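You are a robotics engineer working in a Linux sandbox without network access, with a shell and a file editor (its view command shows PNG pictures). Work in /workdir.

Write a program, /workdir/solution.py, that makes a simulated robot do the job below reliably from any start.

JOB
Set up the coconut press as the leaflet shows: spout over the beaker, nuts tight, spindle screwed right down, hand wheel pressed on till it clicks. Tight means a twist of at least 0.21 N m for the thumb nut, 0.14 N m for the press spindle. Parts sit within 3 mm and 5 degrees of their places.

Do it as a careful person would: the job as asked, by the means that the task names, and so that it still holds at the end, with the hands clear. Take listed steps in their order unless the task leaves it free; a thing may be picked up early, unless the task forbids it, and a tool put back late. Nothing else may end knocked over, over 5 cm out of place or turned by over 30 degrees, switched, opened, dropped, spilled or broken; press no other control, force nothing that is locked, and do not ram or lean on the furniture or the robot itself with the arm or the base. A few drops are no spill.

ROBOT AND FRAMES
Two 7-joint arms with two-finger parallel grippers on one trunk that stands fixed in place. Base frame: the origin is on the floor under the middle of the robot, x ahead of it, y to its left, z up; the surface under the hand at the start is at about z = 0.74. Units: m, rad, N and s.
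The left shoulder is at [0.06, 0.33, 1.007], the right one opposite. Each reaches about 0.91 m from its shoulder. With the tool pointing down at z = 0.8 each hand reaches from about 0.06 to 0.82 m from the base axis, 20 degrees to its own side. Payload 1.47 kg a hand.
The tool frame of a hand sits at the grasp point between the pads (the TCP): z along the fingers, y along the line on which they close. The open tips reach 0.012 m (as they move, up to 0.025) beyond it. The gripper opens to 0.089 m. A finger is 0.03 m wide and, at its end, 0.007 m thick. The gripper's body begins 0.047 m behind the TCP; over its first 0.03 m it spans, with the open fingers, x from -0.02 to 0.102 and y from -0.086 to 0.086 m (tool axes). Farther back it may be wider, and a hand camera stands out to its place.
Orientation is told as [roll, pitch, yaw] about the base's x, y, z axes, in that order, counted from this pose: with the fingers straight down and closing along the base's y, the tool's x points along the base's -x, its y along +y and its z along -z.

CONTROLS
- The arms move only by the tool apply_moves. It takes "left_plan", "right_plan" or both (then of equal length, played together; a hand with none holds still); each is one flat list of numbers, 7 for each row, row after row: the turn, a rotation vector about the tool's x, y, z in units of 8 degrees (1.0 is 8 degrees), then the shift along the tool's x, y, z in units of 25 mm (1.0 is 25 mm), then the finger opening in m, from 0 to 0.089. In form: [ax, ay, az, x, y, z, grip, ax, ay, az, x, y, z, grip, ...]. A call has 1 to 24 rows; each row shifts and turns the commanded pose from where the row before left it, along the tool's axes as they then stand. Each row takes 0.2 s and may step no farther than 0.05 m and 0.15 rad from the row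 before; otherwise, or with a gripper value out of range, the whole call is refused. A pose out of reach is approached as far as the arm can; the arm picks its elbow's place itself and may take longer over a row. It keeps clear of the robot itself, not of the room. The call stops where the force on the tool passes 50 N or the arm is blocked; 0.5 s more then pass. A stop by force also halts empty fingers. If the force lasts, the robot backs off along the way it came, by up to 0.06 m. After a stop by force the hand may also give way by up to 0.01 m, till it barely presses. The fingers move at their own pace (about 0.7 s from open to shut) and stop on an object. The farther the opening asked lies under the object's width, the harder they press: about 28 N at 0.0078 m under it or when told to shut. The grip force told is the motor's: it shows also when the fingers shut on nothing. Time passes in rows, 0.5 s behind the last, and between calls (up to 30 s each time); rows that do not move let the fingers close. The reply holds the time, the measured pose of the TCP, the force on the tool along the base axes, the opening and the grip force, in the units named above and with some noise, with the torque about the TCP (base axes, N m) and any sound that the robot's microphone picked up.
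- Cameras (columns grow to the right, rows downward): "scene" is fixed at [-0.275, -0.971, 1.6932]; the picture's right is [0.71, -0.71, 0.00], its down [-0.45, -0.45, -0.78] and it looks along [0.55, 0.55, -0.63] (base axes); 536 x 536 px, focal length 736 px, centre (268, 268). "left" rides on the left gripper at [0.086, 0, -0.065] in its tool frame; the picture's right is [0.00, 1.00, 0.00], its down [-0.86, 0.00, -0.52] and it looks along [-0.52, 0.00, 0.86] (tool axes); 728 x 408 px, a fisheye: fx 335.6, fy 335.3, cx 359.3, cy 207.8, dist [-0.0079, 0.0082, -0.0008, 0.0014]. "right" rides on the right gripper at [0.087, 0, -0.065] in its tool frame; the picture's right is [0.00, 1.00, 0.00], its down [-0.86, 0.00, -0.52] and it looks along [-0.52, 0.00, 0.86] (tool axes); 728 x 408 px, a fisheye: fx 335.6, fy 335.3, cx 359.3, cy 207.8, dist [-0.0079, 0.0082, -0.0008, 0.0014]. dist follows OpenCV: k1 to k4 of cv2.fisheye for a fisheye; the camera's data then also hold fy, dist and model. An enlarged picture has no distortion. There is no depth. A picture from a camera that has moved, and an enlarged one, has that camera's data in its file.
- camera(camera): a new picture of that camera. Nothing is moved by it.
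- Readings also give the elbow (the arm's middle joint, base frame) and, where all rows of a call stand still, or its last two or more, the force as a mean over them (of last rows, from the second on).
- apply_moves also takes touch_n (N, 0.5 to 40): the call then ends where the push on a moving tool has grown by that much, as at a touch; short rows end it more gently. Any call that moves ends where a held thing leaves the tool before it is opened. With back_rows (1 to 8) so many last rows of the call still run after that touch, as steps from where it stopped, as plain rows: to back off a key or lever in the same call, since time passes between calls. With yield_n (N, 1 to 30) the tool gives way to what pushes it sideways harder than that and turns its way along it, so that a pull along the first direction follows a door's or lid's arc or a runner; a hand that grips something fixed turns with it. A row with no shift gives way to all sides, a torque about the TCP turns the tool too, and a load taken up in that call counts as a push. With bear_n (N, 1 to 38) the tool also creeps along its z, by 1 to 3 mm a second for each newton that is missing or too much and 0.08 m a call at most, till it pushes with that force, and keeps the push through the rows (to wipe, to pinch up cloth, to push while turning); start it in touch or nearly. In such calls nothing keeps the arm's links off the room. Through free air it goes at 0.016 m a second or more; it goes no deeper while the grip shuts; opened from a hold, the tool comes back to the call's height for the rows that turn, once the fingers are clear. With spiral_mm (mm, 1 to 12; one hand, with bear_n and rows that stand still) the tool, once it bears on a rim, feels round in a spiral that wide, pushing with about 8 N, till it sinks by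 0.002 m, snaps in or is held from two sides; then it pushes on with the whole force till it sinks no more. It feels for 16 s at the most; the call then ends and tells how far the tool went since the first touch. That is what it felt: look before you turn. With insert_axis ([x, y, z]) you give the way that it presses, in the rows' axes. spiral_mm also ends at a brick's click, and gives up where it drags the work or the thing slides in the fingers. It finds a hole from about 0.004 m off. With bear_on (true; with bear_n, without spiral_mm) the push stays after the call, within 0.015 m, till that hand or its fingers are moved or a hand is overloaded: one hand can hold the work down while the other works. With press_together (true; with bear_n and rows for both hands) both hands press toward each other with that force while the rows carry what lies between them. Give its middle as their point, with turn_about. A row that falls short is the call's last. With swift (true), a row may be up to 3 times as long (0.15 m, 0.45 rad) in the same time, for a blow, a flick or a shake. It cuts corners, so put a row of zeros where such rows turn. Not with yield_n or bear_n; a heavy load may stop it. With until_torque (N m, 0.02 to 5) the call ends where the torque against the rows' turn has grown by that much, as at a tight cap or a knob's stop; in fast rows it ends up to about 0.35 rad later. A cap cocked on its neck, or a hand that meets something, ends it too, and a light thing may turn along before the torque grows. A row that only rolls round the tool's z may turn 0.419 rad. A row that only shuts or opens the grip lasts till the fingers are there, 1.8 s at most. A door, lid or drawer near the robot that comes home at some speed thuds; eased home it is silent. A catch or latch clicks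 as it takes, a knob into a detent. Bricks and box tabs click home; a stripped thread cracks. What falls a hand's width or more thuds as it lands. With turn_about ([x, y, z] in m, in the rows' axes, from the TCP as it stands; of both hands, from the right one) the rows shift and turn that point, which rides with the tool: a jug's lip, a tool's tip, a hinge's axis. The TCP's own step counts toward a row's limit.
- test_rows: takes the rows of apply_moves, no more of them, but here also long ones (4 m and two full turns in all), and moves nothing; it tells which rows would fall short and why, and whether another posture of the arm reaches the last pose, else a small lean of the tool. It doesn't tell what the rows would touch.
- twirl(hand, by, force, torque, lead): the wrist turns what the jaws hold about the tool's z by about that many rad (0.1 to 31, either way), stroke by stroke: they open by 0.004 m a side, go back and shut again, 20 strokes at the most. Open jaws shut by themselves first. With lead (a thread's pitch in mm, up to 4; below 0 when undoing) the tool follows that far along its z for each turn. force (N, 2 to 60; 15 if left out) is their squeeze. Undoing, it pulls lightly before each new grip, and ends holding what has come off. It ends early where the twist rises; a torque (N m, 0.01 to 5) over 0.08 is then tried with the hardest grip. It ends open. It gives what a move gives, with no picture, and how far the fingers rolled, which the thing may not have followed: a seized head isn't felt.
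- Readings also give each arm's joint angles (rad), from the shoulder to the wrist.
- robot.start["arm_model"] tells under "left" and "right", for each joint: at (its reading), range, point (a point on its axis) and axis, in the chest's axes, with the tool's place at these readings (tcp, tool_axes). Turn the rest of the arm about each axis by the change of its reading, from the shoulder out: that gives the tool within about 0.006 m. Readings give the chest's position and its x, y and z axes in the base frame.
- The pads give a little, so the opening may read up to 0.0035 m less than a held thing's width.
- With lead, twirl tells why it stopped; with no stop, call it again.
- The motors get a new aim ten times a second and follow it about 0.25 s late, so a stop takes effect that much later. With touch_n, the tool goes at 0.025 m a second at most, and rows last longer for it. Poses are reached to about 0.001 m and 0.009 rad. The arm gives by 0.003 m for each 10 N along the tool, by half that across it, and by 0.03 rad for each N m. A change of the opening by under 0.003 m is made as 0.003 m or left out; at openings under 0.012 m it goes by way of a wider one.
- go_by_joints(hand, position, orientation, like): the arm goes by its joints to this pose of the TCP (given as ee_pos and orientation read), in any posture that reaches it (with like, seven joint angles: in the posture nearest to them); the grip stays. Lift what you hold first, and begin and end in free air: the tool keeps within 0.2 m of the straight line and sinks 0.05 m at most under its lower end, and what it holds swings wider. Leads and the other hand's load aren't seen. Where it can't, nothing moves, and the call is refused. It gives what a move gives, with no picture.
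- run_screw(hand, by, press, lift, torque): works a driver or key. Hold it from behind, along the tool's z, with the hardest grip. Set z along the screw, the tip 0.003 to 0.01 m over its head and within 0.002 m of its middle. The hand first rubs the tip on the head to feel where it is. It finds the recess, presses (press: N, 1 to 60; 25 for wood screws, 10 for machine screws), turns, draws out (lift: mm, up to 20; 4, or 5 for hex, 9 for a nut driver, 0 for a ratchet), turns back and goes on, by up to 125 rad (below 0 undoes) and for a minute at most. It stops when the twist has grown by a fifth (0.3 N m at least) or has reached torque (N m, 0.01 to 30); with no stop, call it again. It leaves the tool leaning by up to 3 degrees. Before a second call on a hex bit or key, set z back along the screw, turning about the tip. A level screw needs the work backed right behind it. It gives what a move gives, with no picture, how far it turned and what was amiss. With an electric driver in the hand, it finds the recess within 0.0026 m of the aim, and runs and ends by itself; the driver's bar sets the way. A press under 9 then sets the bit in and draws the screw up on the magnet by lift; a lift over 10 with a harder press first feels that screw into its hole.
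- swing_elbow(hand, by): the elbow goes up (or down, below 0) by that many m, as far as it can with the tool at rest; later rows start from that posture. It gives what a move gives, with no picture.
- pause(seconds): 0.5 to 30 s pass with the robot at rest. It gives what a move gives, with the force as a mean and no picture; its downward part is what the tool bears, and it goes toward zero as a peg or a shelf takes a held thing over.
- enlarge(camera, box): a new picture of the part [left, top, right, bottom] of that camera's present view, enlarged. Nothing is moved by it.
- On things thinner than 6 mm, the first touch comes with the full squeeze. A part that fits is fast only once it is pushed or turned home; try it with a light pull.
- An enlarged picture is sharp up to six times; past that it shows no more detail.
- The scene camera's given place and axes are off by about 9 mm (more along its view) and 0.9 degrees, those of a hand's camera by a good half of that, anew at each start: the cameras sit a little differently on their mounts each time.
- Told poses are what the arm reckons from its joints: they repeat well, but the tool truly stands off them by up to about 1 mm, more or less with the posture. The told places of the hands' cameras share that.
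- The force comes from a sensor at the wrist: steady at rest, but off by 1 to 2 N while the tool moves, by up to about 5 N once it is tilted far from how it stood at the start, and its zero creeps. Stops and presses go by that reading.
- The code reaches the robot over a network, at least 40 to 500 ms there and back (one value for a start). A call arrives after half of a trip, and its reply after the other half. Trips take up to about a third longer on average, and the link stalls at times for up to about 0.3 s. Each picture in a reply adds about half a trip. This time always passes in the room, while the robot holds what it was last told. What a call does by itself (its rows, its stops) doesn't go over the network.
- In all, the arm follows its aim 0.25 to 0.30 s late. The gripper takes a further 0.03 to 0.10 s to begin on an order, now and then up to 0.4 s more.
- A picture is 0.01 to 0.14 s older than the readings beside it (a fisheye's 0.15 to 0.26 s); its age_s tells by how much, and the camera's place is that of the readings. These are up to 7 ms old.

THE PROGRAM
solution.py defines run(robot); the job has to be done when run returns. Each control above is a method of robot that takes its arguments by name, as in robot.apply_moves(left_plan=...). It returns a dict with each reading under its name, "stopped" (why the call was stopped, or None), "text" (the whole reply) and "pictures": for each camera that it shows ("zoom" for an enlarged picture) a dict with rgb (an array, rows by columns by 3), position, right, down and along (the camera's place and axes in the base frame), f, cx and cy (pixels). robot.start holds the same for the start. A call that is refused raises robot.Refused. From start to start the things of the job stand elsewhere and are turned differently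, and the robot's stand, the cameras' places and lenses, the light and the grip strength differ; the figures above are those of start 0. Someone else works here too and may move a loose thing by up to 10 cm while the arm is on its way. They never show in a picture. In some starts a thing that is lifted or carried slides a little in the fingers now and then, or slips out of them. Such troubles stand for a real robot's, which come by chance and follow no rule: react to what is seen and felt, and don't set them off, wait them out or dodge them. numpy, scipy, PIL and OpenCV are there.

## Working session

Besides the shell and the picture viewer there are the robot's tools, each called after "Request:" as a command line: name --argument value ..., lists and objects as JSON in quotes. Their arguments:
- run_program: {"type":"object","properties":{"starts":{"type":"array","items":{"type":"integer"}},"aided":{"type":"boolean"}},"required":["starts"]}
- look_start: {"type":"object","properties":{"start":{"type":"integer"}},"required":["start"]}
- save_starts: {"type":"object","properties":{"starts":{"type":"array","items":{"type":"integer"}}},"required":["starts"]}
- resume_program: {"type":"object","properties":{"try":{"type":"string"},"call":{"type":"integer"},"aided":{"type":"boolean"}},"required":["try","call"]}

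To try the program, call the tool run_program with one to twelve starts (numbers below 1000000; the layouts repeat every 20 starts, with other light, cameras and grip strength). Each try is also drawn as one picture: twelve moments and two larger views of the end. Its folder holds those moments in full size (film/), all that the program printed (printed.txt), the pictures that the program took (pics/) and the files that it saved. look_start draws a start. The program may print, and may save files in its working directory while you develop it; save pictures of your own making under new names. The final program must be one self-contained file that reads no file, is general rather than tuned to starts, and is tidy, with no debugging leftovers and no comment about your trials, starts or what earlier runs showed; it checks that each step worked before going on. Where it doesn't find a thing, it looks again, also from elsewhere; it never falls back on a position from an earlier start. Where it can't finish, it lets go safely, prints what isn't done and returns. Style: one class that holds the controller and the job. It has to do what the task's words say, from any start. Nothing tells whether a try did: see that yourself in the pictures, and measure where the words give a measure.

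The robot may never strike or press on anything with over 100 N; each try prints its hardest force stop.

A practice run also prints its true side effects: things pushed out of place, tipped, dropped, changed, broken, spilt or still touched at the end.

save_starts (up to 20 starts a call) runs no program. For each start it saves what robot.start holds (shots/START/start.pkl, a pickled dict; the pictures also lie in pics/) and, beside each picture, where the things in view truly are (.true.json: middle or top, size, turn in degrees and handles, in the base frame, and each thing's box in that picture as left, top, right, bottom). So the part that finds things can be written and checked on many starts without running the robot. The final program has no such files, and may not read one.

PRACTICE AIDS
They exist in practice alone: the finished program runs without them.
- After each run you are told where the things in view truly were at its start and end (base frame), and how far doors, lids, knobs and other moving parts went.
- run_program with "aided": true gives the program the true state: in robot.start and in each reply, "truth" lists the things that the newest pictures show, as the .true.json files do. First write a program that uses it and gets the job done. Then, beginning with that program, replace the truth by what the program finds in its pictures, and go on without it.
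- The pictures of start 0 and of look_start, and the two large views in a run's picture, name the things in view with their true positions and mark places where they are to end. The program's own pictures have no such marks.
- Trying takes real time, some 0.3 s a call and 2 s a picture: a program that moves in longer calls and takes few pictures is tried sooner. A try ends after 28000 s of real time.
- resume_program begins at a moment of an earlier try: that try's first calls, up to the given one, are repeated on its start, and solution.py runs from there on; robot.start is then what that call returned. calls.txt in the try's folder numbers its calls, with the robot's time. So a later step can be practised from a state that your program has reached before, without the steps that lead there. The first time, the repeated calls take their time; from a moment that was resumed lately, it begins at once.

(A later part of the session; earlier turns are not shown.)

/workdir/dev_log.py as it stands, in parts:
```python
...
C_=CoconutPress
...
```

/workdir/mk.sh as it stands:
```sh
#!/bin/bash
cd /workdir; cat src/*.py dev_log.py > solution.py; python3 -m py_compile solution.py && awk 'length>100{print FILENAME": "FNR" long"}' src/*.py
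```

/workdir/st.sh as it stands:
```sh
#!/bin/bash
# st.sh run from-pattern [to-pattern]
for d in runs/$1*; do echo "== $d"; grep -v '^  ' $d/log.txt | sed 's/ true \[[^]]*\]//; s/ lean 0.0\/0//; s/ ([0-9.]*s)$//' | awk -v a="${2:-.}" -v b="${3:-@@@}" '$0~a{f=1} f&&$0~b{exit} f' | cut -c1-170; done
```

Request:
run_program --starts '[244,245,246,247,248,249,250,251,252,253,254,255]'

```text
start 244: the program ran to its end; ended at 1338 s after 656 calls; force stops 0; side effects: none; picture: runs/049_start244/film.png
truly, at the start (base frame, m): coconut press base middle [0.509, -0.066, 0.838], turned 79.0 degrees; milk beaker middle [0.369, 0.141, 0.76], turned -9.0 degrees; spout pan middle [0.558, 0.164, 0.753], turned -110.0 degrees; press basket middle [0.551, 0.345, 0.771], turned 91.0 degrees; grated coconut cake middle [0.367, 0.275, 0.768], turned -100.0 degrees; pressing plate middle [0.335, 0.023, 0.759], turned 7.0 degrees; cross bar middle [0.745, -0.332, 0.75], turned 19.0 degrees; thumb nut middle [0.409, -0.293, 0.748], turned -152.0 degrees; thumb nut middle [0.334, -0.459, 0.748], turned -55.0 degrees; press spindle middle [0.569, -0.345, 0.752], turned -15.0 degrees; hand wheel middle [0.463, -0.476, 0.756], turned 26.0 degrees; spindle holder middle [0.475, -0.26, 0.755], turned -90.0 degrees; coconut dish middle [0.367, 0.275, 0.745], turned -100.0 degrees
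truly, at the end (base frame, m): coconut press base middle [0.509, -0.066, 0.838], turned 79.0 degrees; milk beaker middle [0.57, -0.078, 0.775], turned -80.0 degrees; spout pan middle [0.492, -0.064, 0.819], turned 80.0 degrees; press basket middle [0.478, -0.061, 0.841], turned 66.0 degrees; pressing plate middle [0.477, -0.061, 0.877], turned -5.0 degrees; cross bar middle [0.479, -0.06, 0.912], turned 79.0 degrees; thumb nut middle [0.494, 0.02, 0.926], turned -177.0 degrees; thumb nut middle [0.463, -0.141, 0.926], turned -16.0 degrees; press spindle middle [0.479, -0.06, 0.933], turned 173.0 degrees; hand wheel middle [0.479, -0.06, 0.973], turned 75.0 degrees; coconut dish middle [0.367, 0.276, 0.745], turned -100.0 degrees; spindle holder middle [0.475, -0.26, 0.755], turned -90.0 degrees
Trouble with the spindle: stopped in row 15 (right hand): the held thing left the tool; the commanded pose is now the measured one.
Trouble with the spindle: stopped in row 11 (right hand): the held thing left the tool; the commanded pose is now the measured one.
The press is set up.

start 245: the program ran to its end; ended at 1121 s after 638 calls; force stops 0; side effects: none; picture: runs/049_start245/film.png
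truly, at the start (base frame, m): coconut press base middle [0.55, 0.128, 0.838], turned 56.0 degrees; milk beaker middle [0.364, 0.026, 0.76], turned -134.0 degrees; spout pan middle [0.649, 0.346, 0.753], turned -88.0 degrees; press basket middle [0.677, 0.534, 0.771], turned 118.0 degrees; grated coconut cake middle [0.41, 0.448, 0.768], turned -63.0 degrees; pressing plate middle [0.392, -0.083, 0.759], turned -169.0 degrees; cross bar middle [0.729, -0.223, 0.75], turned -169.0 degrees; thumb nut middle [0.357, -0.186, 0.748], turned 175.0 degrees; thumb nut middle [0.435, -0.336, 0.748], turned -158.0 degrees; press spindle middle [0.595, -0.095, 0.752], turned 100.0 degrees; hand wheel middle [0.555, -0.309, 0.756], turned 38.0 degrees; spindle holder middle [0.525, -0.11, 0.755], turned -90.0 degrees; coconut dish middle [0.41, 0.448, 0.745], turned -63.0 degrees; leaflet middle [0.84, 0.219, 0.873], turned -90.0 degrees
truly, at the end (base frame, m): coconut press base middle [0.55, 0.128, 0.838], turned 56.0 degrees; milk beaker middle [0.602, 0.093, 0.775], turned -122.0 degrees; spout pan middle [0.537, 0.138, 0.819], turned 57.0 degrees; press basket middle [0.525, 0.145, 0.841], turned -169.0 degrees; pressing plate middle [0.524, 0.146, 0.877], turned -113.0 degrees; cross bar middle [0.525, 0.146, 0.912], turned -124.0 degrees; thumb nut middle [0.57, 0.214, 0.926], turned -157.0 degrees; thumb nut middle [0.479, 0.077, 0.926], turned 171.0 degrees; press spindle middle [0.525, 0.146, 0.933], turned -60.0 degrees; hand wheel middle [0.525, 0.146, 0.973], turned -56.0 degrees; coconut dish middle [0.41, 0.448, 0.745], turned -63.0 degrees
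The press is set up.

start 246: the program ran to its end; ended at 1026 s after 542 calls; force stops 0; side effects: none; picture: runs/049_start246/film.png
truly, at the start (base frame, m): coconut press base middle [0.542, -0.057, 0.838], turned -98.0 degrees; milk beaker middle [0.487, 0.14, 0.76], turned 157.0 degrees; spout pan middle [0.636, 0.142, 0.753], turned 103.0 degrees; press basket middle [0.602, 0.29, 0.771], turned 62.0 degrees; grated coconut cake middle [0.449, 0.288, 0.768], turned -102.0 degrees; pressing plate middle [0.367, -0.134, 0.759], turned -166.0 degrees; cross bar middle [0.664, -0.331, 0.75], turned -86.0 degrees; thumb nut middle [0.436, -0.329, 0.748], turned 152.0 degrees; thumb nut middle [0.403, -0.425, 0.748], turned 113.0 degrees; press spindle middle [0.497, -0.179, 0.752], turned 176.0 degrees; hand wheel middle [0.568, -0.364, 0.756], turned 91.0 degrees; spindle holder middle [0.525, -0.26, 0.755], turned -90.0 degrees; coconut dish middle [0.449, 0.288, 0.745], turned -102.0 degrees
truly, at the end (base frame, m): coconut press base middle [0.542, -0.057, 0.838], turned -98.0 degrees; milk beaker middle [0.48, -0.048, 0.775], turned 176.0 degrees; spout pan middle [0.558, -0.06, 0.819], turned -98.0 degrees; press basket middle [0.574, -0.061, 0.841], turned -81.0 degrees; grated coconut cake middle [0.574, -0.061, 0.834], turned -156.0 degrees; pressing plate middle [0.574, -0.061, 0.877], turned -174.0 degrees; cross bar middle [0.572, -0.06, 0.912], turned 82.0 degrees; thumb nut middle [0.584, 0.02, 0.926], turned -94.0 degrees; thumb nut middle [0.561, -0.142, 0.926], turned 138.0 degrees; press spindle middle [0.572, -0.06, 0.933], turned -34.0 degrees; hand wheel middle [0.572, -0.06, 0.973], turned 113.0 degrees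; coconut dish middle [0.449, 0.288, 0.745], turned -102.0 degrees; spindle holder middle [0.525, -0.26, 0.755], turned -90.0 degrees
The press is set up.

start 247: the program ran to its end; ended at 1199 s after 631 calls; force stops 0; side effects: none; picture: runs/049_start247/film.png
truly, at the start (base frame, m): coconut press base middle [0.493, 0.111, 0.838], turned 3.0 degrees; milk beaker middle [0.339, 0.258, 0.76], turned 111.0 degrees; spout pan middle [0.484, 0.31, 0.753], turned -70.0 degrees; press basket middle [0.502, 0.535, 0.771], turned -83.0 degrees; grated coconut cake middle [0.303, 0.426, 0.768], turned -86.0 degrees; pressing plate middle [0.284, 0.163, 0.759], turned -4.0 degrees; cross bar middle [0.54, -0.251, 0.75], turned 98.0 degrees; thumb nut middle [0.304, -0.244, 0.748], turned -87.0 degrees; thumb nut middle [0.333, -0.295, 0.748], turned 88.0 degrees; press spindle middle [0.319, -0.096, 0.752], turned -31.0 degrees; hand wheel middle [0.441, -0.27, 0.756], turned 127.0 degrees; spindle holder middle [0.425, -0.16, 0.755], turned -90.0 degrees; coconut dish middle [0.303, 0.426, 0.745], turned -86.0 degrees; leaflet middle [0.74, 0.179, 0.873], turned -89.0 degrees
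truly, at the end (base frame, m): coconut press base middle [0.493, 0.111, 0.838], turned 3.0 degrees; milk beaker middle [0.496, 0.048, 0.775], turned 20.0 degrees; spout pan middle [0.492, 0.128, 0.819], turned 3.0 degrees; press basket middle [0.491, 0.143, 0.841], turned 180.0 degrees; grated coconut cake middle [0.492, 0.143, 0.834], turned -145.0 degrees; pressing plate middle [0.491, 0.143, 0.877], turned 0.0 degrees; cross bar middle [0.491, 0.142, 0.912], turned 3.0 degrees; thumb nut middle [0.573, 0.147, 0.926], turned -171.0 degrees; thumb nut middle [0.409, 0.138, 0.926], turned 45.0 degrees; press spindle middle [0.491, 0.142, 0.933], turned -69.0 degrees; hand wheel middle [0.491, 0.142, 0.973], turned 41.0 degrees; coconut dish middle [0.303, 0.426, 0.745], turned -86.0 degrees
Trouble with the basket: stopped in row 6 (left hand): the held thing left the tool; the commanded pose is now the measured one.
The press is set up.

start 248: the program ran to its end; ended at 1022 s after 537 calls; force stops 0; side effects: none; picture: runs/049_start248/film.png
truly, at the start (base frame, m): coconut press base middle [0.481, -0.046, 0.838], turned -88.0 degrees; milk beaker middle [0.348, 0.127, 0.76], turned 135.0 degrees; spout pan middle [0.558, 0.181, 0.753], turned -89.0 degrees; press basket middle [0.546, 0.384, 0.771], turned -147.0 degrees; grated coconut cake middle [0.355, 0.322, 0.768], turned -97.0 degrees; pressing plate middle [0.324, -0.251, 0.759], turned -117.0 degrees; cross bar middle [0.564, -0.285, 0.75], turned -97.0 degrees; thumb nut middle [0.341, -0.431, 0.748], turned 44.0 degrees; thumb nut middle [0.292, -0.509, 0.748], turned -68.0 degrees; press spindle middle [0.419, -0.32, 0.752], turned -113.0 degrees; hand wheel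 middle [0.452, -0.461, 0.756], turned 175.0 degrees; spindle holder middle [0.475, -0.26, 0.755], turned -90.0 degrees; leaflet middle [0.79, -0.024, 0.873], turned -85.0 degrees; coconut dish middle [0.355, 0.322, 0.745], turned -97.0 degrees
truly, at the end (base frame, m): coconut press base middle [0.481, -0.046, 0.838], turned -88.0 degrees; milk beaker middle [0.419, -0.048, 0.775], turned 78.0 degrees; spout pan middle [0.498, -0.046, 0.819], turned -88.0 degrees; press basket middle [0.513, -0.045, 0.841], turned -160.0 degrees; pressing plate middle [0.513, -0.045, 0.877], turned -86.0 degrees; cross bar middle [0.513, -0.044, 0.912], turned -88.0 degrees; thumb nut middle [0.509, 0.037, 0.926], turned 18.0 degrees; thumb nut middle [0.515, -0.127, 0.926], turned -20.0 degrees; press spindle middle [0.513, -0.044, 0.933], turned 141.0 degrees; hand wheel middle [0.513, -0.044, 0.973], turned -138.0 degrees; coconut dish middle [0.355, 0.322, 0.745], turned -97.0 degrees; spindle holder middle [0.475, -0.26, 0.755], turned -90.0 degrees
The press is set up.

start 249: the program ran to its end; ended at 1084 s after 609 calls; force stops 0; side effects: none; picture: runs/049_start249/film.png
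truly, at the start (base frame, m): coconut press base middle [0.406, 0.087, 0.838], turned 87.0 degrees; milk beaker middle [0.366, 0.258, 0.76], turned -14.0 degrees; spout pan middle [0.584, 0.323, 0.753], turned -98.0 degrees; press basket middle [0.757, 0.391, 0.771], turned 138.0 degrees; grated coconut cake middle [0.435, 0.491, 0.768], turned -63.0 degrees; pressing plate middle [0.597, 0.084, 0.759], turned 141.0 degrees; cross bar middle [0.582, -0.282, 0.75], turned -81.0 degrees; thumb nut middle [0.465, -0.176, 0.748], turned -109.0 degrees; thumb nut middle [0.369, -0.253, 0.748], turned 151.0 degrees; press spindle middle [0.386, -0.095, 0.752], turned 107.0 degrees; hand wheel middle [0.474, -0.312, 0.756], turned -149.0 degrees; spindle holder middle [0.525, -0.11, 0.755], turned -90.0 degrees; coconut dish middle [0.435, 0.491, 0.745], turned -63.0 degrees
truly, at the end (base frame, m): coconut press base middle [0.406, 0.087, 0.838], turned 87.0 degrees; milk beaker middle [0.468, 0.084, 0.775], turned -61.0 degrees; spout pan middle [0.389, 0.087, 0.819], turned 87.0 degrees; press basket middle [0.374, 0.088, 0.841], turned 60.0 degrees; pressing plate middle [0.374, 0.088, 0.877], turned 122.0 degrees; cross bar middle [0.374, 0.088, 0.912], turned 87.0 degrees; thumb nut middle [0.378, 0.17, 0.926], turned -82.0 degrees; thumb nut middle [0.37, 0.007, 0.926], turned 168.0 degrees; press spindle middle [0.374, 0.088, 0.933], turned -45.0 degrees; hand wheel middle [0.374, 0.088, 0.973], turned -91.0 degrees; coconut dish middle [0.435, 0.49, 0.745], turned -63.0 degrees
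The press is set up.

start 250: the program ran to its end; ended at 1432 s after 718 calls; force stops 0; side effects: none; picture: runs/049_start250/film.png
truly, at the start (base frame, m): coconut press base middle [0.545, 0.026, 0.838], turned -13.0 degrees; milk beaker middle [0.555, 0.194, 0.76], turned 169.0 degrees; spout pan middle [0.595, 0.333, 0.753], turned -169.0 degrees; press basket middle [0.439, 0.537, 0.771], turned -113.0 degrees; grated coconut cake middle [0.418, 0.387, 0.768], turned -99.0 degrees; pressing plate middle [0.333, 0.09, 0.759], turned -69.0 degrees; cross bar middle [0.634, -0.359, 0.75], turned -5.0 degrees; thumb nut middle [0.371, -0.304, 0.748], turned 57.0 degrees; thumb nut middle [0.458, -0.272, 0.748], turned 125.0 degrees; press spindle middle [0.381, -0.145, 0.752], turned 125.0 degrees; hand wheel middle [0.643, -0.271, 0.756], turned 84.0 degrees; spindle holder middle [0.525, -0.16, 0.755], turned -90.0 degrees
truly, at the end (base frame, m): coconut press base middle [0.545, 0.026, 0.838], turned -13.0 degrees; milk beaker middle [0.53, -0.034, 0.775], turned 5.0 degrees; spout pan middle [0.549, 0.042, 0.819], turned -13.0 degrees; press basket middle [0.551, 0.057, 0.841], turned 130.0 degrees; pressing plate middle [0.552, 0.057, 0.877], turned -98.0 degrees; cross bar middle [0.553, 0.057, 0.912], turned -13.0 degrees; thumb nut middle [0.632, 0.038, 0.926], turned -74.0 degrees; thumb nut middle [0.472, 0.075, 0.926], turned 141.0 degrees; press spindle middle [0.553, 0.057, 0.933], turned -76.0 degrees; hand wheel middle [0.553, 0.057, 0.973], turned 51.0 degrees; coconut dish middle [0.418, 0.388, 0.745], turned -99.0 degrees
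Trouble with the wheel: stopped in row 8 (right hand): the held thing left the tool; the commanded pose is now the measured one.
Trouble with the wheel: the wheel is not where it was.
The press is set up.

start 251: the program ran to its end; ended at 1253 s after 661 calls; force stops 0; side effects: none; picture: runs/049_start251/film.png
truly, at the start (base frame, m): coconut press base middle [0.546, -0.001, 0.838], turned -95.0 degrees; milk beaker middle [0.393, 0.074, 0.76], turned -172.0 degrees; spout pan middle [0.616, 0.211, 0.753], turned -59.0 degrees; press basket middle [0.639, 0.361, 0.771], turned -86.0 degrees; grated coconut cake middle [0.406, 0.387, 0.768], turned -110.0 degrees; pressing plate middle [0.656, -0.248, 0.759], turned -109.0 degrees; cross bar middle [0.577, -0.146, 0.75], turned 177.0 degrees; thumb nut middle [0.386, -0.2, 0.748], turned -4.0 degrees; thumb nut middle [0.377, -0.354, 0.748], turned 174.0 degrees; press spindle middle [0.432, -0.301, 0.752], turned 109.0 degrees; hand wheel middle [0.53, -0.332, 0.756], turned 133.0 degrees; spindle holder middle [0.525, -0.21, 0.755], turned -90.0 degrees; coconut dish middle [0.406, 0.387, 0.745], turned -110.0 degrees
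truly, at the end (base frame, m): coconut press base middle [0.546, -0.001, 0.838], turned -95.0 degrees; milk beaker middle [0.484, 0.004, 0.775], turned 137.0 degrees; spout pan middle [0.562, -0.003, 0.819], turned -95.0 degrees; press basket middle [0.576, -0.005, 0.841], turned 133.0 degrees; grated coconut cake middle [0.578, -0.003, 0.834], turned -178.0 degrees; pressing plate middle [0.577, -0.004, 0.877], turned -65.0 degrees; cross bar middle [0.577, -0.004, 0.912], turned 85.0 degrees; thumb nut middle [0.57, -0.085, 0.926], turned 52.0 degrees; thumb nut middle [0.584, 0.078, 0.926], turned 66.0 degrees; press spindle middle [0.577, -0.004, 0.933], turned 144.0 degrees; hand wheel middle [0.577, -0.004, 0.973], turned 158.0 degrees; coconut dish middle [0.406, 0.387, 0.745], turned -110.0 degrees
Trouble with the plate: the plate is not where it was.
Trouble with the plate: stopped in row 3 (right hand): the held thing left the tool; the commanded pose is now the measured one.
The press is set up.

start 252: the program ran to its end; ended at 1645 s after 758 calls; force stops 0; side effects: none; picture: runs/049_start252/film.png
truly, at the start (base frame, m): coconut press base middle [0.457, 0.026, 0.838], turned -10.0 degrees; milk beaker middle [0.399, 0.264, 0.76], turned 97.0 degrees; spout pan middle [0.558, 0.294, 0.753], turned -117.0 degrees; press basket middle [0.561, 0.47, 0.771], turned 47.0 degrees; grated coconut cake middle [0.376, 0.42, 0.768], turned -91.0 degrees; pressing plate middle [0.352, -0.176, 0.759], turned -90.0 degrees; cross bar middle [0.608, -0.293, 0.75], turned -63.0 degrees; thumb nut middle [0.365, -0.293, 0.748], turned 86.0 degrees; thumb nut middle [0.366, -0.4, 0.748], turned -33.0 degrees; press spindle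 middle [0.493, -0.171, 0.756], turned -70.0 degrees; hand wheel middle [0.499, -0.281, 0.756], turned -98.0 degrees; spindle holder middle [0.507, -0.146, 0.755], turned -84.0 degrees; coconut dish middle [0.376, 0.42, 0.745], turned -91.0 degrees; leaflet middle [0.792, 0.085, 0.873], turned -98.0 degrees
truly, at the end (base frame, m): coconut press base middle [0.457, 0.026, 0.838], turned -10.0 degrees; milk beaker middle [0.446, -0.035, 0.775], turned 12.0 degrees; spout pan middle [0.461, 0.043, 0.819], turned -10.0 degrees; press basket middle [0.465, 0.058, 0.841], turned -39.0 degrees; pressing plate middle [0.464, 0.058, 0.877], turned -88.0 degrees; cross bar middle [0.463, 0.056, 0.912], turned -11.0 degrees; thumb nut middle [0.382, 0.072, 0.926], turned 110.0 degrees; thumb nut middle [0.544, 0.042, 0.926], turned -86.0 degrees; press spindle middle [0.463, 0.056, 0.933], turned -66.0 degrees; hand wheel middle [0.463, 0.056, 0.973], turned -49.0 degrees; coconut dish middle [0.376, 0.42, 0.745], turned -91.0 degrees
Trouble with the bar: stopped in row 4 (right hand): the held thing left the tool; the commanded pose is now the measured one.
Trouble with the second nut: stopped in row 8 (right hand): the held thing left the tool; the commanded pose is now the measured one.
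The press is set up.

start 253: the simulator could not run this start; take another

start 254: the program ran to its end; ended at 1041 s after 572 calls; force stops 0; side effects: none; picture: runs/049_start254/film.png
truly, at the start (base frame, m): coconut press base middle [0.478, 0.042, 0.838], turned 44.0 degrees; milk beaker middle [0.333, 0.256, 0.76], turned -179.0 degrees; spout pan middle [0.501, 0.278, 0.753], turned -93.0 degrees; press basket middle [0.619, 0.477, 0.771], turned 83.0 degrees; grated coconut cake middle [0.4, 0.45, 0.768], turned -66.0 degrees; pressing plate middle [0.334, -0.451, 0.759], turned -9.0 degrees; cross bar middle [0.637, -0.306, 0.75], turned 134.0 degrees; thumb nut middle [0.377, -0.213, 0.748], turned 144.0 degrees; thumb nut middle [0.36, -0.294, 0.748], turned -116.0 degrees; press spindle middle [0.493, -0.287, 0.752], turned 1.0 degrees; hand wheel middle [0.432, -0.358, 0.756], turned -155.0 degrees; spindle holder middle [0.475, -0.16, 0.755], turned -90.0 degrees; coconut dish middle [0.4, 0.45, 0.745], turned -66.0 degrees; leaflet middle [0.792, 0.032, 0.873], turned -78.0 degrees
truly, at the end (base frame, m): coconut press base middle [0.478, 0.042, 0.838], turned 44.0 degrees; milk beaker middle [0.523, -0.002, 0.775], turned 136.0 degrees; spout pan middle [0.466, 0.054, 0.819], turned 45.0 degrees; press basket middle [0.456, 0.066, 0.841], turned 52.0 degrees; pressing plate middle [0.456, 0.066, 0.877], turned 110.0 degrees; cross bar middle [0.456, 0.065, 0.912], turned -135.0 degrees; thumb nut middle [0.398, 0.007, 0.926], turned 144.0 degrees; thumb nut middle [0.515, 0.122, 0.926], turned 155.0 degrees; press spindle middle [0.456, 0.065, 0.933], turned -133.0 degrees; hand wheel middle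 [0.456, 0.065, 0.973], turned -111.0 degrees; coconut dish middle [0.4, 0.45, 0.745], turned -66.0 degrees
The press is set up.

start 255: the program ran to its end; ended at 1071 s after 569 calls; force stops 0; side effects: none; picture: runs/049_start255/film.png
truly, at the start (base frame, m): coconut press base middle [0.507, 0.014, 0.838], turned -102.0 degrees; milk beaker middle [0.424, 0.199, 0.76], turned 81.0 degrees; spout pan middle [0.585, 0.255, 0.753], turned -92.0 degrees; press basket middle [0.636, 0.393, 0.771], turned -67.0 degrees; grated coconut cake middle [0.411, 0.324, 0.768], turned -80.0 degrees; pressing plate middle [0.418, -0.177, 0.759], turned 176.0 degrees; cross bar middle [0.754, -0.342, 0.75], turned 21.0 degrees; thumb nut middle [0.355, -0.278, 0.748], turned -99.0 degrees; thumb nut middle [0.354, -0.413, 0.748], turned -149.0 degrees; press spindle middle [0.527, -0.106, 0.752], turned -106.0 degrees; hand wheel middle [0.518, -0.365, 0.756], turned -24.0 degrees; coconut dish middle [0.411, 0.324, 0.745], turned -80.0 degrees; spindle holder middle [0.556, -0.187, 0.755], turned -74.0 degrees; leaflet middle [0.781, 0.008, 0.873], turned -91.0 degrees
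truly, at the end (base frame, m): coconut press base middle [0.507, 0.014, 0.838], turned -102.0 degrees; milk beaker middle [0.447, 0.028, 0.775], turned 86.0 degrees; spout pan middle [0.524, 0.01, 0.819], turned -102.0 degrees; press basket middle [0.54, 0.007, 0.841], turned -110.0 degrees; pressing plate middle [0.541, 0.006, 0.877], turned 178.0 degrees; cross bar middle [0.538, 0.007, 0.912], turned 78.0 degrees; thumb nut middle [0.556, 0.088, 0.926], turned 148.0 degrees; thumb nut middle [0.521, -0.073, 0.926], turned -117.0 degrees; press spindle middle [0.538, 0.007, 0.933], turned -156.0 degrees; hand wheel middle [0.538, 0.007, 0.973], turned 8.0 degrees; coconut dish middle [0.411, 0.324, 0.745], turned -79.0 degrees
The press is set up.
```

```bash
cd /workdir; ls runs/049_start255 runs/049_start255/film; cat of.py; echo ----; cat of2.py; grep -rl "truly" runs/049_start255 | head
```

```text
runs/049_start255:
calls.txt
film
film.png
pics
printed.txt
solution.py

runs/049_start255/film:
00_0s.png
01_36s.png
02_79s.png
03_129s.png
04_182s.png
05_261s.png
06_362s.png
07_503s.png
08_692s.png
09_821s.png
10_962s.png
11_1071s.png
import glob,re,numpy as np
np.set_printoptions(precision=2,suppress=True,linewidth=200)
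def vec(s): return np.array([float(x) for x in s.replace(',',' ').split()])
g=lambda k,l:vec(re.search(k+r' \[([^\]]*)\]',l)[1])
A=[]
for f in sorted(glob.glob('runs/03[1236]*/log.txt')):
    L=open(f).read().split('\n')
    try:
        last=lambda n:[l for l in L if f'is_seated {n} True' in l][-1]
        axis=(g('true',last('first nut'))+g('true',last('second nut')))/2*1000
        i=L.index(last('pan')); mb=[l for l in L[:i] if 'measure base' in l][-1]; mh=[l for l in L[:i] if 'measure_hold pan' in l][-1]
        r=np.r_[g('err',mb)[:2],g('err',mh)[:2],g('off',L[i])[:2],g('err',L[i])[:2],*[(g('true',last(n))*1000-axis)[:2] for n in ('basket','cake','plate','bar')]]
        A.append(r)
    except Exception as e: pass
A=np.array(A); print(len(A)); print('base err, hold err, pan off, pan err, basket, cake, plate, bar'); print(A.mean(0)); print(A.std(0))
for k,n in zip((8,10,12),('basket','cake','plate')): print(n,np.sort(np.hypot(A[:,k],A[:,k+1]))[-10:])
----
import glob,re,numpy as np
np.set_printoptions(precision=2,suppress=True,linewidth=200)
def vec(s): return np.array([float(x) for x in s.replace(',',' ').split()])
g=lambda k,l:vec(re.search(k+r' \[([^\]]*)\]',l)[1])
import sys
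for n,par in (('beaker','base'),('pan','base'),('basket','pan'),('cake','basket'),('plate','basket'),('bar','base'),('wheel','bar')):
    A=[]
    for f in sorted(sum([glob.glob(f'runs/{p}*/log.txt') for p in sys.argv[1:]],[])):
        L=open(f).read().split('\n')
        try:
            i=[k for k,l in enumerate(L) if f'measure_hold {n}' in l][1]
            j=[k for k,l in enumerate(L) if f'is_seated {n}' in l and k>i][0]
            mv=[l for l in L[i:j] if ' apply ' in l]
            if len(mv)>5+(n=='cake') or any('!!' in l for l in L[i:j]): continue
            p=[g(' p',l)[:2] for l in mv]; o=[g(' o',l)[:2]*1000 for l in mv]
            A.append(np.r_[p[1]-p[0],p[2]-p[0],o[1]-o[0],g('off',L[j])[:2]])
        except IndexError as e: pass
    A=np.array(A); print(n,len(A),'stop-aim, next-aim, rot, off',A.mean(0),A.std(0))
```

```bash
cd /workdir && cat > ends.txt <<'E'
046_start223 -180 680 -61 516 -62 598 -48 598 -62 598 -61 598 32
046_start1025 56 479 77 570 214 536 137 525 146 525 146 603 93
046_start1089 87 379 171 370 7 389 87 375 88 375 89 468 84
046_start1028 -88 510 37 515 -127 498 -46 513 -46 513 -46 418 -48
048_start230 -13 632 38 472 75 549 42 552 57 552 57 530 -34
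048_start232 -10 382 72 544 42 461 43 465 57 465 57 446 -36
048_start233 -90 470 -122 470 42 456 -40 471 -41 471 -41 377 -41
048_start234 44 398 7 515 122 467 55 457 66 458 65 522 -2
048_start236 -27 540 90 686 16 607 40 614 53 614 53 570 -31
048_start238 -62 619 -2 541 142 567 64 581 70 581 71 497 25
048_start239 167 646 -42 486 -6 569 -11 566 -25 567 -24 587 68
048_start240 -42 339 -32 460 -142 390 -99 400 -88 400 -88 336 -156
048_start241 -84 520 118 537 -45 514 35 529 37 530 37 435 27
048_start242 104 390 -81 351 78 385 2 370 -1 371 -1 463 21
048_start243 -180 516 -62 680 -61 598 -47 598 -62 598 -62 598 32
049_start244 79 494 20 463 -141 492 -64 478 -61 477 -61 570 -78
049_start245 56 570 214 479 77 537 138 525 145 524 146 602 93
049_start246 -98 584 20 561 -142 558 -60 574 -61 574 -61 480 -48
049_start247 3 573 147 409 138 492 128 491 143 491 143 496 48
049_start248 -88 509 37 515 -127 498 -46 513 -45 513 -45 419 -48
049_start249 87 378 170 370 7 389 87 374 88 374 88 468 84
049_start250 -13 632 38 472 75 549 42 551 57 552 57 530 -34
049_start251 -95 570 -85 584 78 562 -3 576 -5 577 -4 484 4
049_start252 -10 382 72 544 42 461 43 465 58 464 58 446 -35
049_start254 44 398 7 515 122 466 54 456 66 456 66 523 -2
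049_start255 -102 556 88 521 -73 524 10 540 7 541 6 447 28
E
cat > of3.py <<'E'
import numpy as np,sys
np.set_printoptions(precision=1,suppress=True,linewidth=200,sign=' ')
A=[]
for l in open(sys.argv[1]):
    n,*v=l.split(); v=np.array(v,float); r=np.exp(1j*np.radians(v[0])); z=v[1::2]+1j*v[2::2]; ax=(z[0]+z[1])/2
    o=np.array([z[2]+15j*r,z[3],z[4],z[5]+94j*r])-ax; A.append(np.r_[o,o/r]); print(n,int(v[0]),' '.join(f'({x.real:4.1f},{x.imag:4.1f})' for x in o),np.abs(o))
A=np.array(A); print('world',np.round(A[:,:4].mean(0),2),'base',np.round(A[:,4:].mean(0),2),'rms',np.sqrt((np.abs(A[:,:4])**2).mean(0)))
E
python of3.py ends.txt
```

```text
046_start223 -180 ( 0.0,-1.5) ( 0.0,-0.5) ( 0.0, 0.5) ( 0.0,-0.5) [ 1.5  0.5  0.5  0.5]
046_start1025 56 (-0.9,-0.1) ( 0.5, 0.5) ( 0.5, 0.5) ( 0.6, 0.1) [ 0.9  0.7  0.7  0.6]
046_start1089 87 (-0.5,-1.2) ( 0.5,-1.0) ( 0.5, 0.0) (-0.4,-0.1) [ 1.3  1.1  0.5  0.4]
046_start1028 -88 ( 0.5,-0.5) ( 0.5,-1.0) ( 0.5,-1.0) (-0.6, 0.3) [ 0.7  1.1  1.1  0.6]
048_start230 -13 ( 0.4, 0.1) ( 0.0, 0.5) ( 0.0, 0.5) (-0.9, 1.1) [ 0.4  0.5  0.5  1.4]
048_start232 -10 ( 0.6, 0.8) ( 2.0, 0.0) ( 2.0, 0.0) (-0.7,-0.4) [ 1.   2.   2.   0.8]
048_start233 -90 ( 1.0, 0.0) ( 1.0,-1.0) ( 1.0,-1.0) ( 1.0,-1.0) [ 1.   1.4  1.4  1.4]
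048_start234 44 ( 0.1, 1.3) ( 0.5, 1.5) ( 1.5, 0.5) ( 0.2, 1.1) [ 1.3  1.6  1.6  1.1]
048_start236 -27 ( 0.8, 0.4) ( 1.0, 0.0) ( 1.0, 0.0) (-0.3,-0.2) [ 0.9  1.   1.   0.4]
048_start238 -62 ( 0.2, 1.0) ( 1.0, 0.0) ( 1.0, 1.0) (-0.0,-0.9) [ 1.1  1.   1.4  0.9]
048_start239 167 (-0.4,-1.6) ( 0.0,-1.0) ( 1.0, 0.0) (-0.1, 0.4) [ 1.7  1.   1.   0.4]
048_start240 -42 ( 0.5,-0.9) ( 0.5,-1.0) ( 0.5,-1.0) (-0.6, 0.9) [ 1.   1.1  1.1  1. ]
048_start241 -84 ( 0.4, 0.1) ( 0.5, 0.5) ( 1.5, 0.5) (-0.0, 0.3) [ 0.4  0.7  1.6  0.3]
048_start242 104 (-0.1,-0.1) (-0.5, 0.5) ( 0.5, 0.5) ( 1.3,-0.2) [ 0.1  0.7  0.7  1.3]
048_start243 -180 ( 0.0,-0.5) ( 0.0,-0.5) ( 0.0,-0.5) ( 0.0,-0.5) [ 0.5  0.5  0.5  0.5]
049_start244 79 (-1.2,-0.6) (-0.5,-0.5) (-1.5,-0.5) (-0.8, 0.4) [ 1.4  0.7  1.6  0.9]
049_start245 56 ( 0.1, 0.9) ( 0.5,-0.5) (-0.5, 0.5) (-0.4, 0.1) [ 0.9  0.7  0.7  0.4]
049_start246 -98 ( 0.4,-1.1) ( 1.5, 0.0) ( 1.5, 0.0) ( 0.6,-0.1) [ 1.1  1.5  1.5  0.6]
049_start247 3 ( 0.2, 0.5) ( 0.0, 0.5) ( 0.0, 0.5) ( 0.1,-0.6) [ 0.5  0.5  0.5  0.6]
049_start248 -88 ( 1.0,-0.5) ( 1.0, 0.0) ( 1.0, 0.0) ( 0.9, 0.3) [ 1.1  1.   1.   1. ]
049_start249 87 ( 0.0,-0.7) ( 0.0,-0.5) ( 0.0,-0.5) ( 0.1, 0.4) [ 0.7  0.5  0.5  0.4]
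049_start250 -13 ( 0.4, 0.1) (-1.0, 0.5) ( 0.0, 0.5) (-0.9, 1.1) [ 0.4  1.1  0.5  1.4]
049_start251 -95 (-0.1,-0.8) (-1.0,-1.5) ( 0.0,-0.5) ( 0.6,-0.7) [ 0.8  1.8  0.5  0.9]
049_start252 -10 ( 0.6, 0.8) ( 2.0, 1.0) ( 1.0, 1.0) (-0.7, 0.6) [ 1.   2.2  1.4  0.9]
049_start254 44 (-0.9, 0.3) (-0.5, 1.5) (-0.5, 1.5) ( 1.2, 1.1) [ 1.   1.6  1.6  1.6]
049_start255 -102 ( 0.2,-0.6) ( 1.5,-0.5) ( 2.5,-1.5) ( 0.4, 1.0) [ 0.6  1.6  2.9  1.1]
world [ 0.1-0.2j  0.4-0.1j  0.6+0.1j  0. +0.1j] base [ 0.1+0.6j  0.3+0.5j  0.3+0.5j -0. +0.2j] rms [ 1.   1.2  1.2  0.9]
```

```bash
cd /workdir && ./st.sh 048_start232 "place pan" "place bar" | cut -c1-150; cat > dev_stack.py <<'E'


def run(robot,_run=run):
    fit=C_.fit; C_.fit=lambda j,n: fit(j,n) if n in('pan','basket','cake','plate') else None
    _run(robot)
E
./mk.sh; cat dev_stack.py >> solution.py
```

```text
== runs/048_start232
#111 t201/258 > place pan
#111 < plan pan left grasp 0 cost 0.82 take 0 give 0 
#116 < measure pan 0.64 at [571.2 286.6   0. ] lean 0.0
#119 < measure pan 0.63 at [571.2 286.7   0. ] lean 0.0
#127 < measure_hold pan 0.59 slid [ 0.1 -0.9  1.5] [ 0.  -0.  -0.1] at [462.9  57.7  95.6] lean 0.1
#127 < measure base 0.62 at [463.8  57.5   0. ] lean 0.0
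#130 < measure_hold pan 0.59 slid [-0.1 -1.   1.4] [ 0.  -0.  -0.1] at [463.7  57.2  84.2] lean 0.1
#130 < measure base 0.72 at [463.6  57.5   0. ] lean 0.0
#132 < sink -0.7
#136 < is_seated pan True off [ 0.7 -0.1  0. ] ['0.64 z66.0 l0.0', '0.65 z65.9 l0.2'] at [464.3  57.4  66. ] lean 0.0
#136 t246/312 > place basket
#136 < plan basket left grasp 1 cost 0.55 take -120 give 165 
#141 < measure basket 0.78 at [561.2 470.2   0. ] lean 0.0
#144 < measure basket 0.72 at [561.  470.5   0. ] lean 0.0
#152 < measure_hold basket 0.73 slid [-0.9  1.1  0.7] [-0.3  0.  -0.6] at [463.3  56.7 112.5] lean 0.2
#152 < measure pan 0.57 at [464.   57.3  66. ] lean 0.0
#155 < measure_hold basket 0.74 slid [-0.6  1.2  0.9] [-0.5  0.2 -0.4] at [464.4  56.9  99.6] lean 0.5
#155 < measure pan 0.54 at [464.2  57.5  66. ] lean 0.0
#157 < sink 0.4
#161 < is_seated basket True off [ 0.5 -0.5  0. ] ['0.80 z70.0 l0.0', '0.81 z69.9 l0.2'] at [464.3  57.   70. ] lean 0.0
#161 t289/359 > place cake
#161 < plan cake left grasp 0 cost 1.09 take 15 give -45 
#166 < measure cake 0.75 at [376.4 420.7   4. ] lean 0.0
#169 < measure cake 0.55 at [376.5 420.7   4. ] lean 0.0
#176 < measure_hold cake 0.62 slid [-0.3  0.1  1. ] [ 0.1 -0.   0. ] at [463.8  56.7 153.3] lean 0.2
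#176 < measure basket 0.73 at [464.5  56.7  70. ] lean 0.0
#179 < measure_hold cake 0.63 slid [-0.3  0.3  1.1] [ 0.1 -0.  -0. ] at [463.9  56.4 142.3] lean 0.2
#179 < measure basket 0.72 at [464.5  56.8  70. ] lean 0.0
#186 < is_seated cake True off [0.5 0.1 0. ] ['0.78 z70.0 l0.0', '0.78 z70.6 l0.6'] at [464.6  57.1  70. ] lean 0.0
#186 t333/403 > place plate
#186 < plan plate left grasp 0 cost 0.69 take -60 give -45 
#191 < measure plate 0.88 at [ 352.1 -175.8    0. ] lean 0.0
#194 < measure plate 0.75 at [ 352.1 -175.6    0. ] lean 0.0
#201 < measure_hold plate 0.76 slid [-0.7  0.3  1.2] [-0. -0.  0.] at [464.   57.3 154.6] lean 0.3
#201 < measure basket 0.69 at [465.   56.9  70. ] lean 0.0
#204 < measure_hold plate 0.76 slid [-0.5  0.3  1.6] [-0.   0.  -0.1] at [464.9  57.5 142.1] lean 0.2
#204 < measure basket 0.67 at [465.   56.9  70. ] lean 0.0
#206 < sink -1.4
#210 < is_seated plate True off [ 0.7 -0.   0. ] ['0.88 z118.0 l0.0', '0.88 z117.8 l0.1'] at [465.3  57.2 118. ] lean 0.0
```

Request:
run_program --starts '[255,252]' --aided true

```text
start 255: the program ran to its end; ended at 293 s after 168 calls; force stops 0; side effects: none; picture: runs/050_start255/film.png
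truly, at the start (base frame, m): coconut press base middle [0.507, 0.014, 0.838], turned -102.0 degrees; milk beaker middle [0.424, 0.199, 0.76], turned 81.0 degrees; spout pan middle [0.585, 0.255, 0.753], turned -92.0 degrees; press basket middle [0.636, 0.393, 0.771], turned -67.0 degrees; grated coconut cake middle [0.411, 0.324, 0.768], turned -80.0 degrees; pressing plate middle [0.418, -0.177, 0.759], turned 176.0 degrees; cross bar middle [0.754, -0.342, 0.75], turned 21.0 degrees; thumb nut middle [0.355, -0.278, 0.748], turned -99.0 degrees; thumb nut middle [0.354, -0.413, 0.748], turned -149.0 degrees; press spindle middle [0.527, -0.106, 0.752], turned -106.0 degrees; hand wheel middle [0.518, -0.365, 0.756], turned -24.0 degrees; coconut dish middle [0.411, 0.324, 0.745], turned -80.0 degrees; spindle holder middle [0.556, -0.187, 0.755], turned -74.0 degrees; leaflet middle [0.781, 0.008, 0.873], turned -91.0 degrees
truly, at the end (base frame, m): coconut press base middle [0.507, 0.014, 0.838], turned -102.0 degrees; milk beaker middle [0.424, 0.199, 0.76], turned 81.0 degrees; spout pan middle [0.524, 0.01, 0.819], turned -102.0 degrees; press basket middle [0.539, 0.006, 0.841], turned -110.0 degrees; pressing plate middle [0.539, 0.007, 0.877], turned 178.0 degrees; cross bar middle [0.754, -0.342, 0.75], turned 21.0 degrees; thumb nut middle [0.355, -0.278, 0.748], turned -99.0 degrees; thumb nut middle [0.354, -0.413, 0.748], turned -149.0 degrees; press spindle middle [0.527, -0.106, 0.752], turned -106.0 degrees; hand wheel middle [0.518, -0.365, 0.756], turned -24.0 degrees; coconut dish middle [0.411, 0.324, 0.745], turned -79.0 degrees
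The press is set up.

start 252: the program ran to its end; ended at 333 s after 169 calls; force stops 0; side effects: none; picture: runs/050_start252/film.png
truly, at the start (base frame, m): coconut press base middle [0.457, 0.026, 0.838], turned -10.0 degrees; milk beaker middle [0.399, 0.264, 0.76], turned 97.0 degrees; spout pan middle [0.558, 0.294, 0.753], turned -117.0 degrees; press basket middle [0.561, 0.47, 0.771], turned 47.0 degrees; grated coconut cake middle [0.376, 0.42, 0.768], turned -91.0 degrees; pressing plate middle [0.352, -0.176, 0.759], turned -90.0 degrees; cross bar middle [0.608, -0.293, 0.75], turned -63.0 degrees; thumb nut middle [0.365, -0.293, 0.748], turned 86.0 degrees; thumb nut middle [0.366, -0.4, 0.748], turned -33.0 degrees; press spindle middle [0.493, -0.171, 0.756], turned -70.0 degrees; hand wheel middle [0.499, -0.281, 0.756], turned -98.0 degrees; spindle holder middle [0.507, -0.146, 0.755], turned -84.0 degrees; coconut dish middle [0.376, 0.42, 0.745], turned -91.0 degrees; leaflet middle [0.792, 0.085, 0.873], turned -98.0 degrees
truly, at the end (base frame, m): coconut press base middle [0.457, 0.026, 0.838], turned -10.0 degrees; milk beaker middle [0.399, 0.264, 0.76], turned 97.0 degrees; spout pan middle [0.461, 0.043, 0.819], turned -10.0 degrees; press basket middle [0.464, 0.057, 0.841], turned -38.0 degrees; grated coconut cake middle [0.464, 0.057, 0.834], turned -158.0 degrees; pressing plate middle [0.464, 0.056, 0.877], turned -85.0 degrees; cross bar middle [0.608, -0.293, 0.75], turned -63.0 degrees; thumb nut middle [0.365, -0.293, 0.748], turned 86.0 degrees; thumb nut middle [0.366, -0.4, 0.748], turned -33.0 degrees; press spindle middle [0.493, -0.171, 0.756], turned -70.0 degrees; hand wheel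 middle [0.499, -0.281, 0.756], turned -98.0 degrees; coconut dish middle [0.376, 0.42, 0.745], turned -91.0 degrees
The press is set up.
```

```bash
cd /workdir && cp final_v1.py solution.py; for k in 255 252; do grep -v '^  #' runs/050_start$k/log.txt | sed -n '/place pan/,$p' | grep -v "> place" | sed 's/ lean 0.0\/0//; s/ ([0-9.]*s)$//; s/\[.0\.[0-9]* z[^]]*\]//' | cut -c1-150; done
```

```text
#67 < plan pan left grasp 0 cost 0.94 take 0 give 0 
#72 < measure pan 0.65 err [ 0.2 -0.2  0. ] yaw -0.1 true [0.585, 0.255, 0.753]
#75 < measure pan 0.62 err [-0.   0.2  0. ] yaw 0.2 true [0.585, 0.255, 0.753]
#82 < measure_hold pan 0.61 slid [-0.3 -1.4  1.4] [ 0.2 -0.  -0.3] err [0.6 0.7 0.3] lean 0.2/0 yaw -0.3 true [0.524, 0.009, 0.849]
#82 < measure base 0.66 err [ 1.5 -0.2  0. ] yaw -0.4 true [0.507, 0.014, 0.838]
#85 < measure_hold pan 0.62 slid [-0.4 -1.1  1. ] [ 0.3 -0.  -0.1] err [-0.3  0.7  0.4] lean 0.3/0 yaw -0.5 true [0.525, 0.009, 0.837]
#85 < measure base 0.69 err [ 1.  -0.2  0. ] yaw -0.3 true [0.507, 0.014, 0.838]
#87 < sink -0.2
#91 < is_seated pan True off [0.8 0.1 0. ]  err [-0.2  0.5  0. ] yaw -0.5 true [0.525, 0.01, 0.819]
#91 < plan basket left grasp 0 cost 0.50 take -30 give 30 
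#96 < measure basket 0.78 err [-0.2  0.2  0. ] true [0.636, 0.393, 0.771]
#99 < measure basket 0.66 err [-0.3  0.3  0. ] true [0.636, 0.393, 0.771]
#106 < measure_hold basket 0.73 slid [-0.1 -1.1 -0.1] [ 0.1  0.1 -0.3] err [0.3 0.3 0.3] lean 0.4/0 true [0.54, 0.007, 0.883]
#106 < measure pan 0.56 err [0.2 0.2 0. ] yaw -0.6 true [0.525, 0.01, 0.819]
#109 < measure_hold basket 0.74 slid [-0.1 -0.9  0.1] [ 0.3  0.1 -0.3] err [-0.3  0.4  0.5] lean 0.4/0 true [0.54, 0.006, 0.871]
#109 < measure pan 0.56 err [-0.1  0.2  0. ] yaw -0.6 true [0.525, 0.01, 0.819]
#111 < sink 0.4
#115 < is_seated basket True off [-0.3 -0.8  0. ]  err [-0.2  0.   0. ] true [0.539, 0.006, 0.841]
#115 < plan cake left grasp 0 cost 1.07 take 0 give 45 
#120 < measure cake 0.73 err [0.2 0.1 0. ] true [0.411, 0.324, 0.768]
#123 < measure cake 0.58 err [0.4 0.2 0. ] true [0.411, 0.324, 0.768]
#130 < measure_hold cake 0.60 slid [-0.3  0.1  1.2] [-0. -0.  0.] err [0.5 0.1 0.7] true [0.538, 0.006, 0.917]
#130 < measure basket 0.72 err [-0.1 -0.2  0. ] true [0.539, 0.006, 0.841]
#133 < measure_hold cake 0.58 slid [-0.4  0.2  1.3] [-0.1 -0.1  0. ] err [-0.  -0.3  0.1] lean 0.1/0 true [0.539, 0.007, 0.906]
#133 < measure basket 0.68 err [ 0.1 -0.2  0. ] true [0.539, 0.006, 0.841]
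#140 < is_seated cake True off [ 0.2 -0.3  0. ]  err [ 0.2 -0.1  0. ] true [0.539, 0.006, 0.834]
#140 < plan plate left grasp 0 cost 0.67 take -60 give 45 
#145 < measure plate 0.86 err [-0.1  0.1  0. ] true [0.418, -0.177, 0.759]
#148 < measure plate 0.79 err [-0.3  0.2  0. ] true [0.418, -0.177, 0.759]
#155 < measure_hold plate 0.73 slid [-0.6  0.1  0.5] [-0.1 -0.  -0. ] err [-0.3 -0.3  0.5] lean 0.4/0 true [0.54, 0.007, 0.913]
#155 < measure basket 0.68 err [0.5 0.3 0. ] true [0.539, 0.006, 0.841]
#158 < measure_hold plate 0.74 slid [-0.6  0.5  0.5] [-0. -0. -0.] err [-0.3  0.3  0.2] lean 0.3/0 true [0.539, 0.006, 0.901]
#158 < measure basket 0.63 err [-0.2  0.2  0. ] true [0.539, 0.006, 0.841]
#160 < sink -1.0
#164 < is_seated plate True off [0.5 0.3 0. ]  err [ 0.2 -0.2  0. ] true [0.539, 0.007, 0.877]
#164 t280/227 > free_hand 
#67 < plan pan left grasp 0 cost 0.82 take 0 give 0 
#72 < measure pan 0.60 err [ 0.  -0.5  0. ] yaw 0.3 true [0.558, 0.294, 0.753]
#75 < measure pan 0.62 err [-0.  -0.5  0. ] yaw 0.3 true [0.558, 0.294, 0.753]
#82 < measure_hold pan 0.56 slid [-0.2 -1.2  6.6] [ 0.2 -0.  -0.1] err [ 0.3 -0.2 -0.1] lean 0.2/1 yaw -0.2 true [0.459, 0.044, 0.842]
#82 < measure base 0.62 err [1.  0.7 0. ] yaw 0.0 true [0.457, 0.026, 0.838]
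#85 < measure_hold pan 0.57 slid [ 0.1 -0.9  6.5] [ 0.3 -0.1 -0.1] err [ 0.1 -0.5  0.3] lean 0.3/1 yaw -0.2 true [0.461, 0.043, 0.836]
#85 < measure base 0.64 err [1.3 0.3 0. ] yaw -0.0 true [0.457, 0.026, 0.838]
#87 < sink -0.3
#91 < is_seated pan True off [0.2 0.4 0. ]  err [ 0.3 -0.3  0. ] yaw -0.2 true [0.461, 0.043, 0.819]
#91 < plan basket left grasp 1 cost 0.55 take -120 give 165 
#96 < measure basket 0.78 err [-0.3  0.1  0. ] true [0.561, 0.47, 0.771]
#99 < measure basket 0.70 err [-0.5  0.1  0. ] true [0.561, 0.47, 0.771]
#106 < measure_hold basket 0.69 slid [-0.7  0.8  0.1] [-0.3  0.  -0.5] err [ 0.3 -0.   0.5] lean 0.2/0 true [0.463, 0.057, 0.883]
#106 < measure pan 0.54 err [ 0.3 -0.   0. ] yaw -0.0 true [0.461, 0.043, 0.819]
#109 < measure_hold basket 0.71 slid [-0.7  1.3  0.5] [-0.5  0.1 -0.7] err [-0.7 -0.2  0.3] lean 0.4/0 true [0.464, 0.057, 0.87]
#109 < measure pan 0.46 err [ 0.  -0.3  0. ] yaw 0.1 true [0.461, 0.043, 0.819]
#111 < sink 0.1
#115 < is_seated basket True off [0.2 0.2 0. ]  err [-0.3  0.5  0. ] true [0.464, 0.057, 0.841]
#115 < plan cake left grasp 0 cost 1.10 take 15 give -45 
#120 < measure cake 0.68 err [0.4 1.  0. ] true [0.376, 0.42, 0.768]
#123 < measure cake 0.52 err [0.3 0.9 0. ] true [0.376, 0.42, 0.768]
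#131 < measure_hold cake 0.57 slid [0.1 0.1 0.6] [-0. -0.  0.] err [ 0.6 -0.4  0.4] lean 0.1/0 true [0.463, 0.057, 0.917]
#131 < measure basket 0.68 err [ 0. -0.  0.] true [0.464, 0.057, 0.841]
#134 < measure_hold cake 0.58 slid [0.1 0.1 1.1] [-0.1 -0.1  0. ] err [-0.5 -0.6  0.1] lean 0.1/0 true [0.464, 0.057, 0.906]
#134 < measure basket 0.72 err [ 0.  -0.1  0. ] true [0.464, 0.057, 0.841]
#141 < is_seated cake True off [-0.  -0.2  0. ]  err [-0.1 -0.5  0. ] true [0.464, 0.057, 0.834]
#141 < plan plate left grasp 0 cost 0.68 take -60 give -45 
#146 < measure plate 0.87 err [0.1 0.3 0. ] true [0.352, -0.176, 0.759]
#149 < measure plate 0.72 err [-0.   0.2  0. ] true [0.352, -0.176, 0.759]
#156 < measure_hold plate 0.71 slid [0.6 0.3 0.1] [-0.  0.  0.] err [-0.5  0.5  0.2] lean 0.2/0 true [0.464, 0.056, 0.913]
#156 < measure basket 0.65 err [-0.2 -0.   0. ] true [0.464, 0.057, 0.841]
#159 < measure_hold plate 0.73 slid [0.7 0.  0.3] [-0.1  0.1 -0.1] err [0.4 0.4 0.3] lean 0.2/0 true [0.464, 0.057, 0.901]
#159 < measure basket 0.63 err [-0. -0.  0.] true [0.464, 0.057, 0.841]
#161 < sink -1.1
#165 < is_seated plate True off [ 0.5 -0.6  0. ]  err [0.3 0.2 0. ] true [0.464, 0.056, 0.877]
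#165 t319/253 > free_hand 
```

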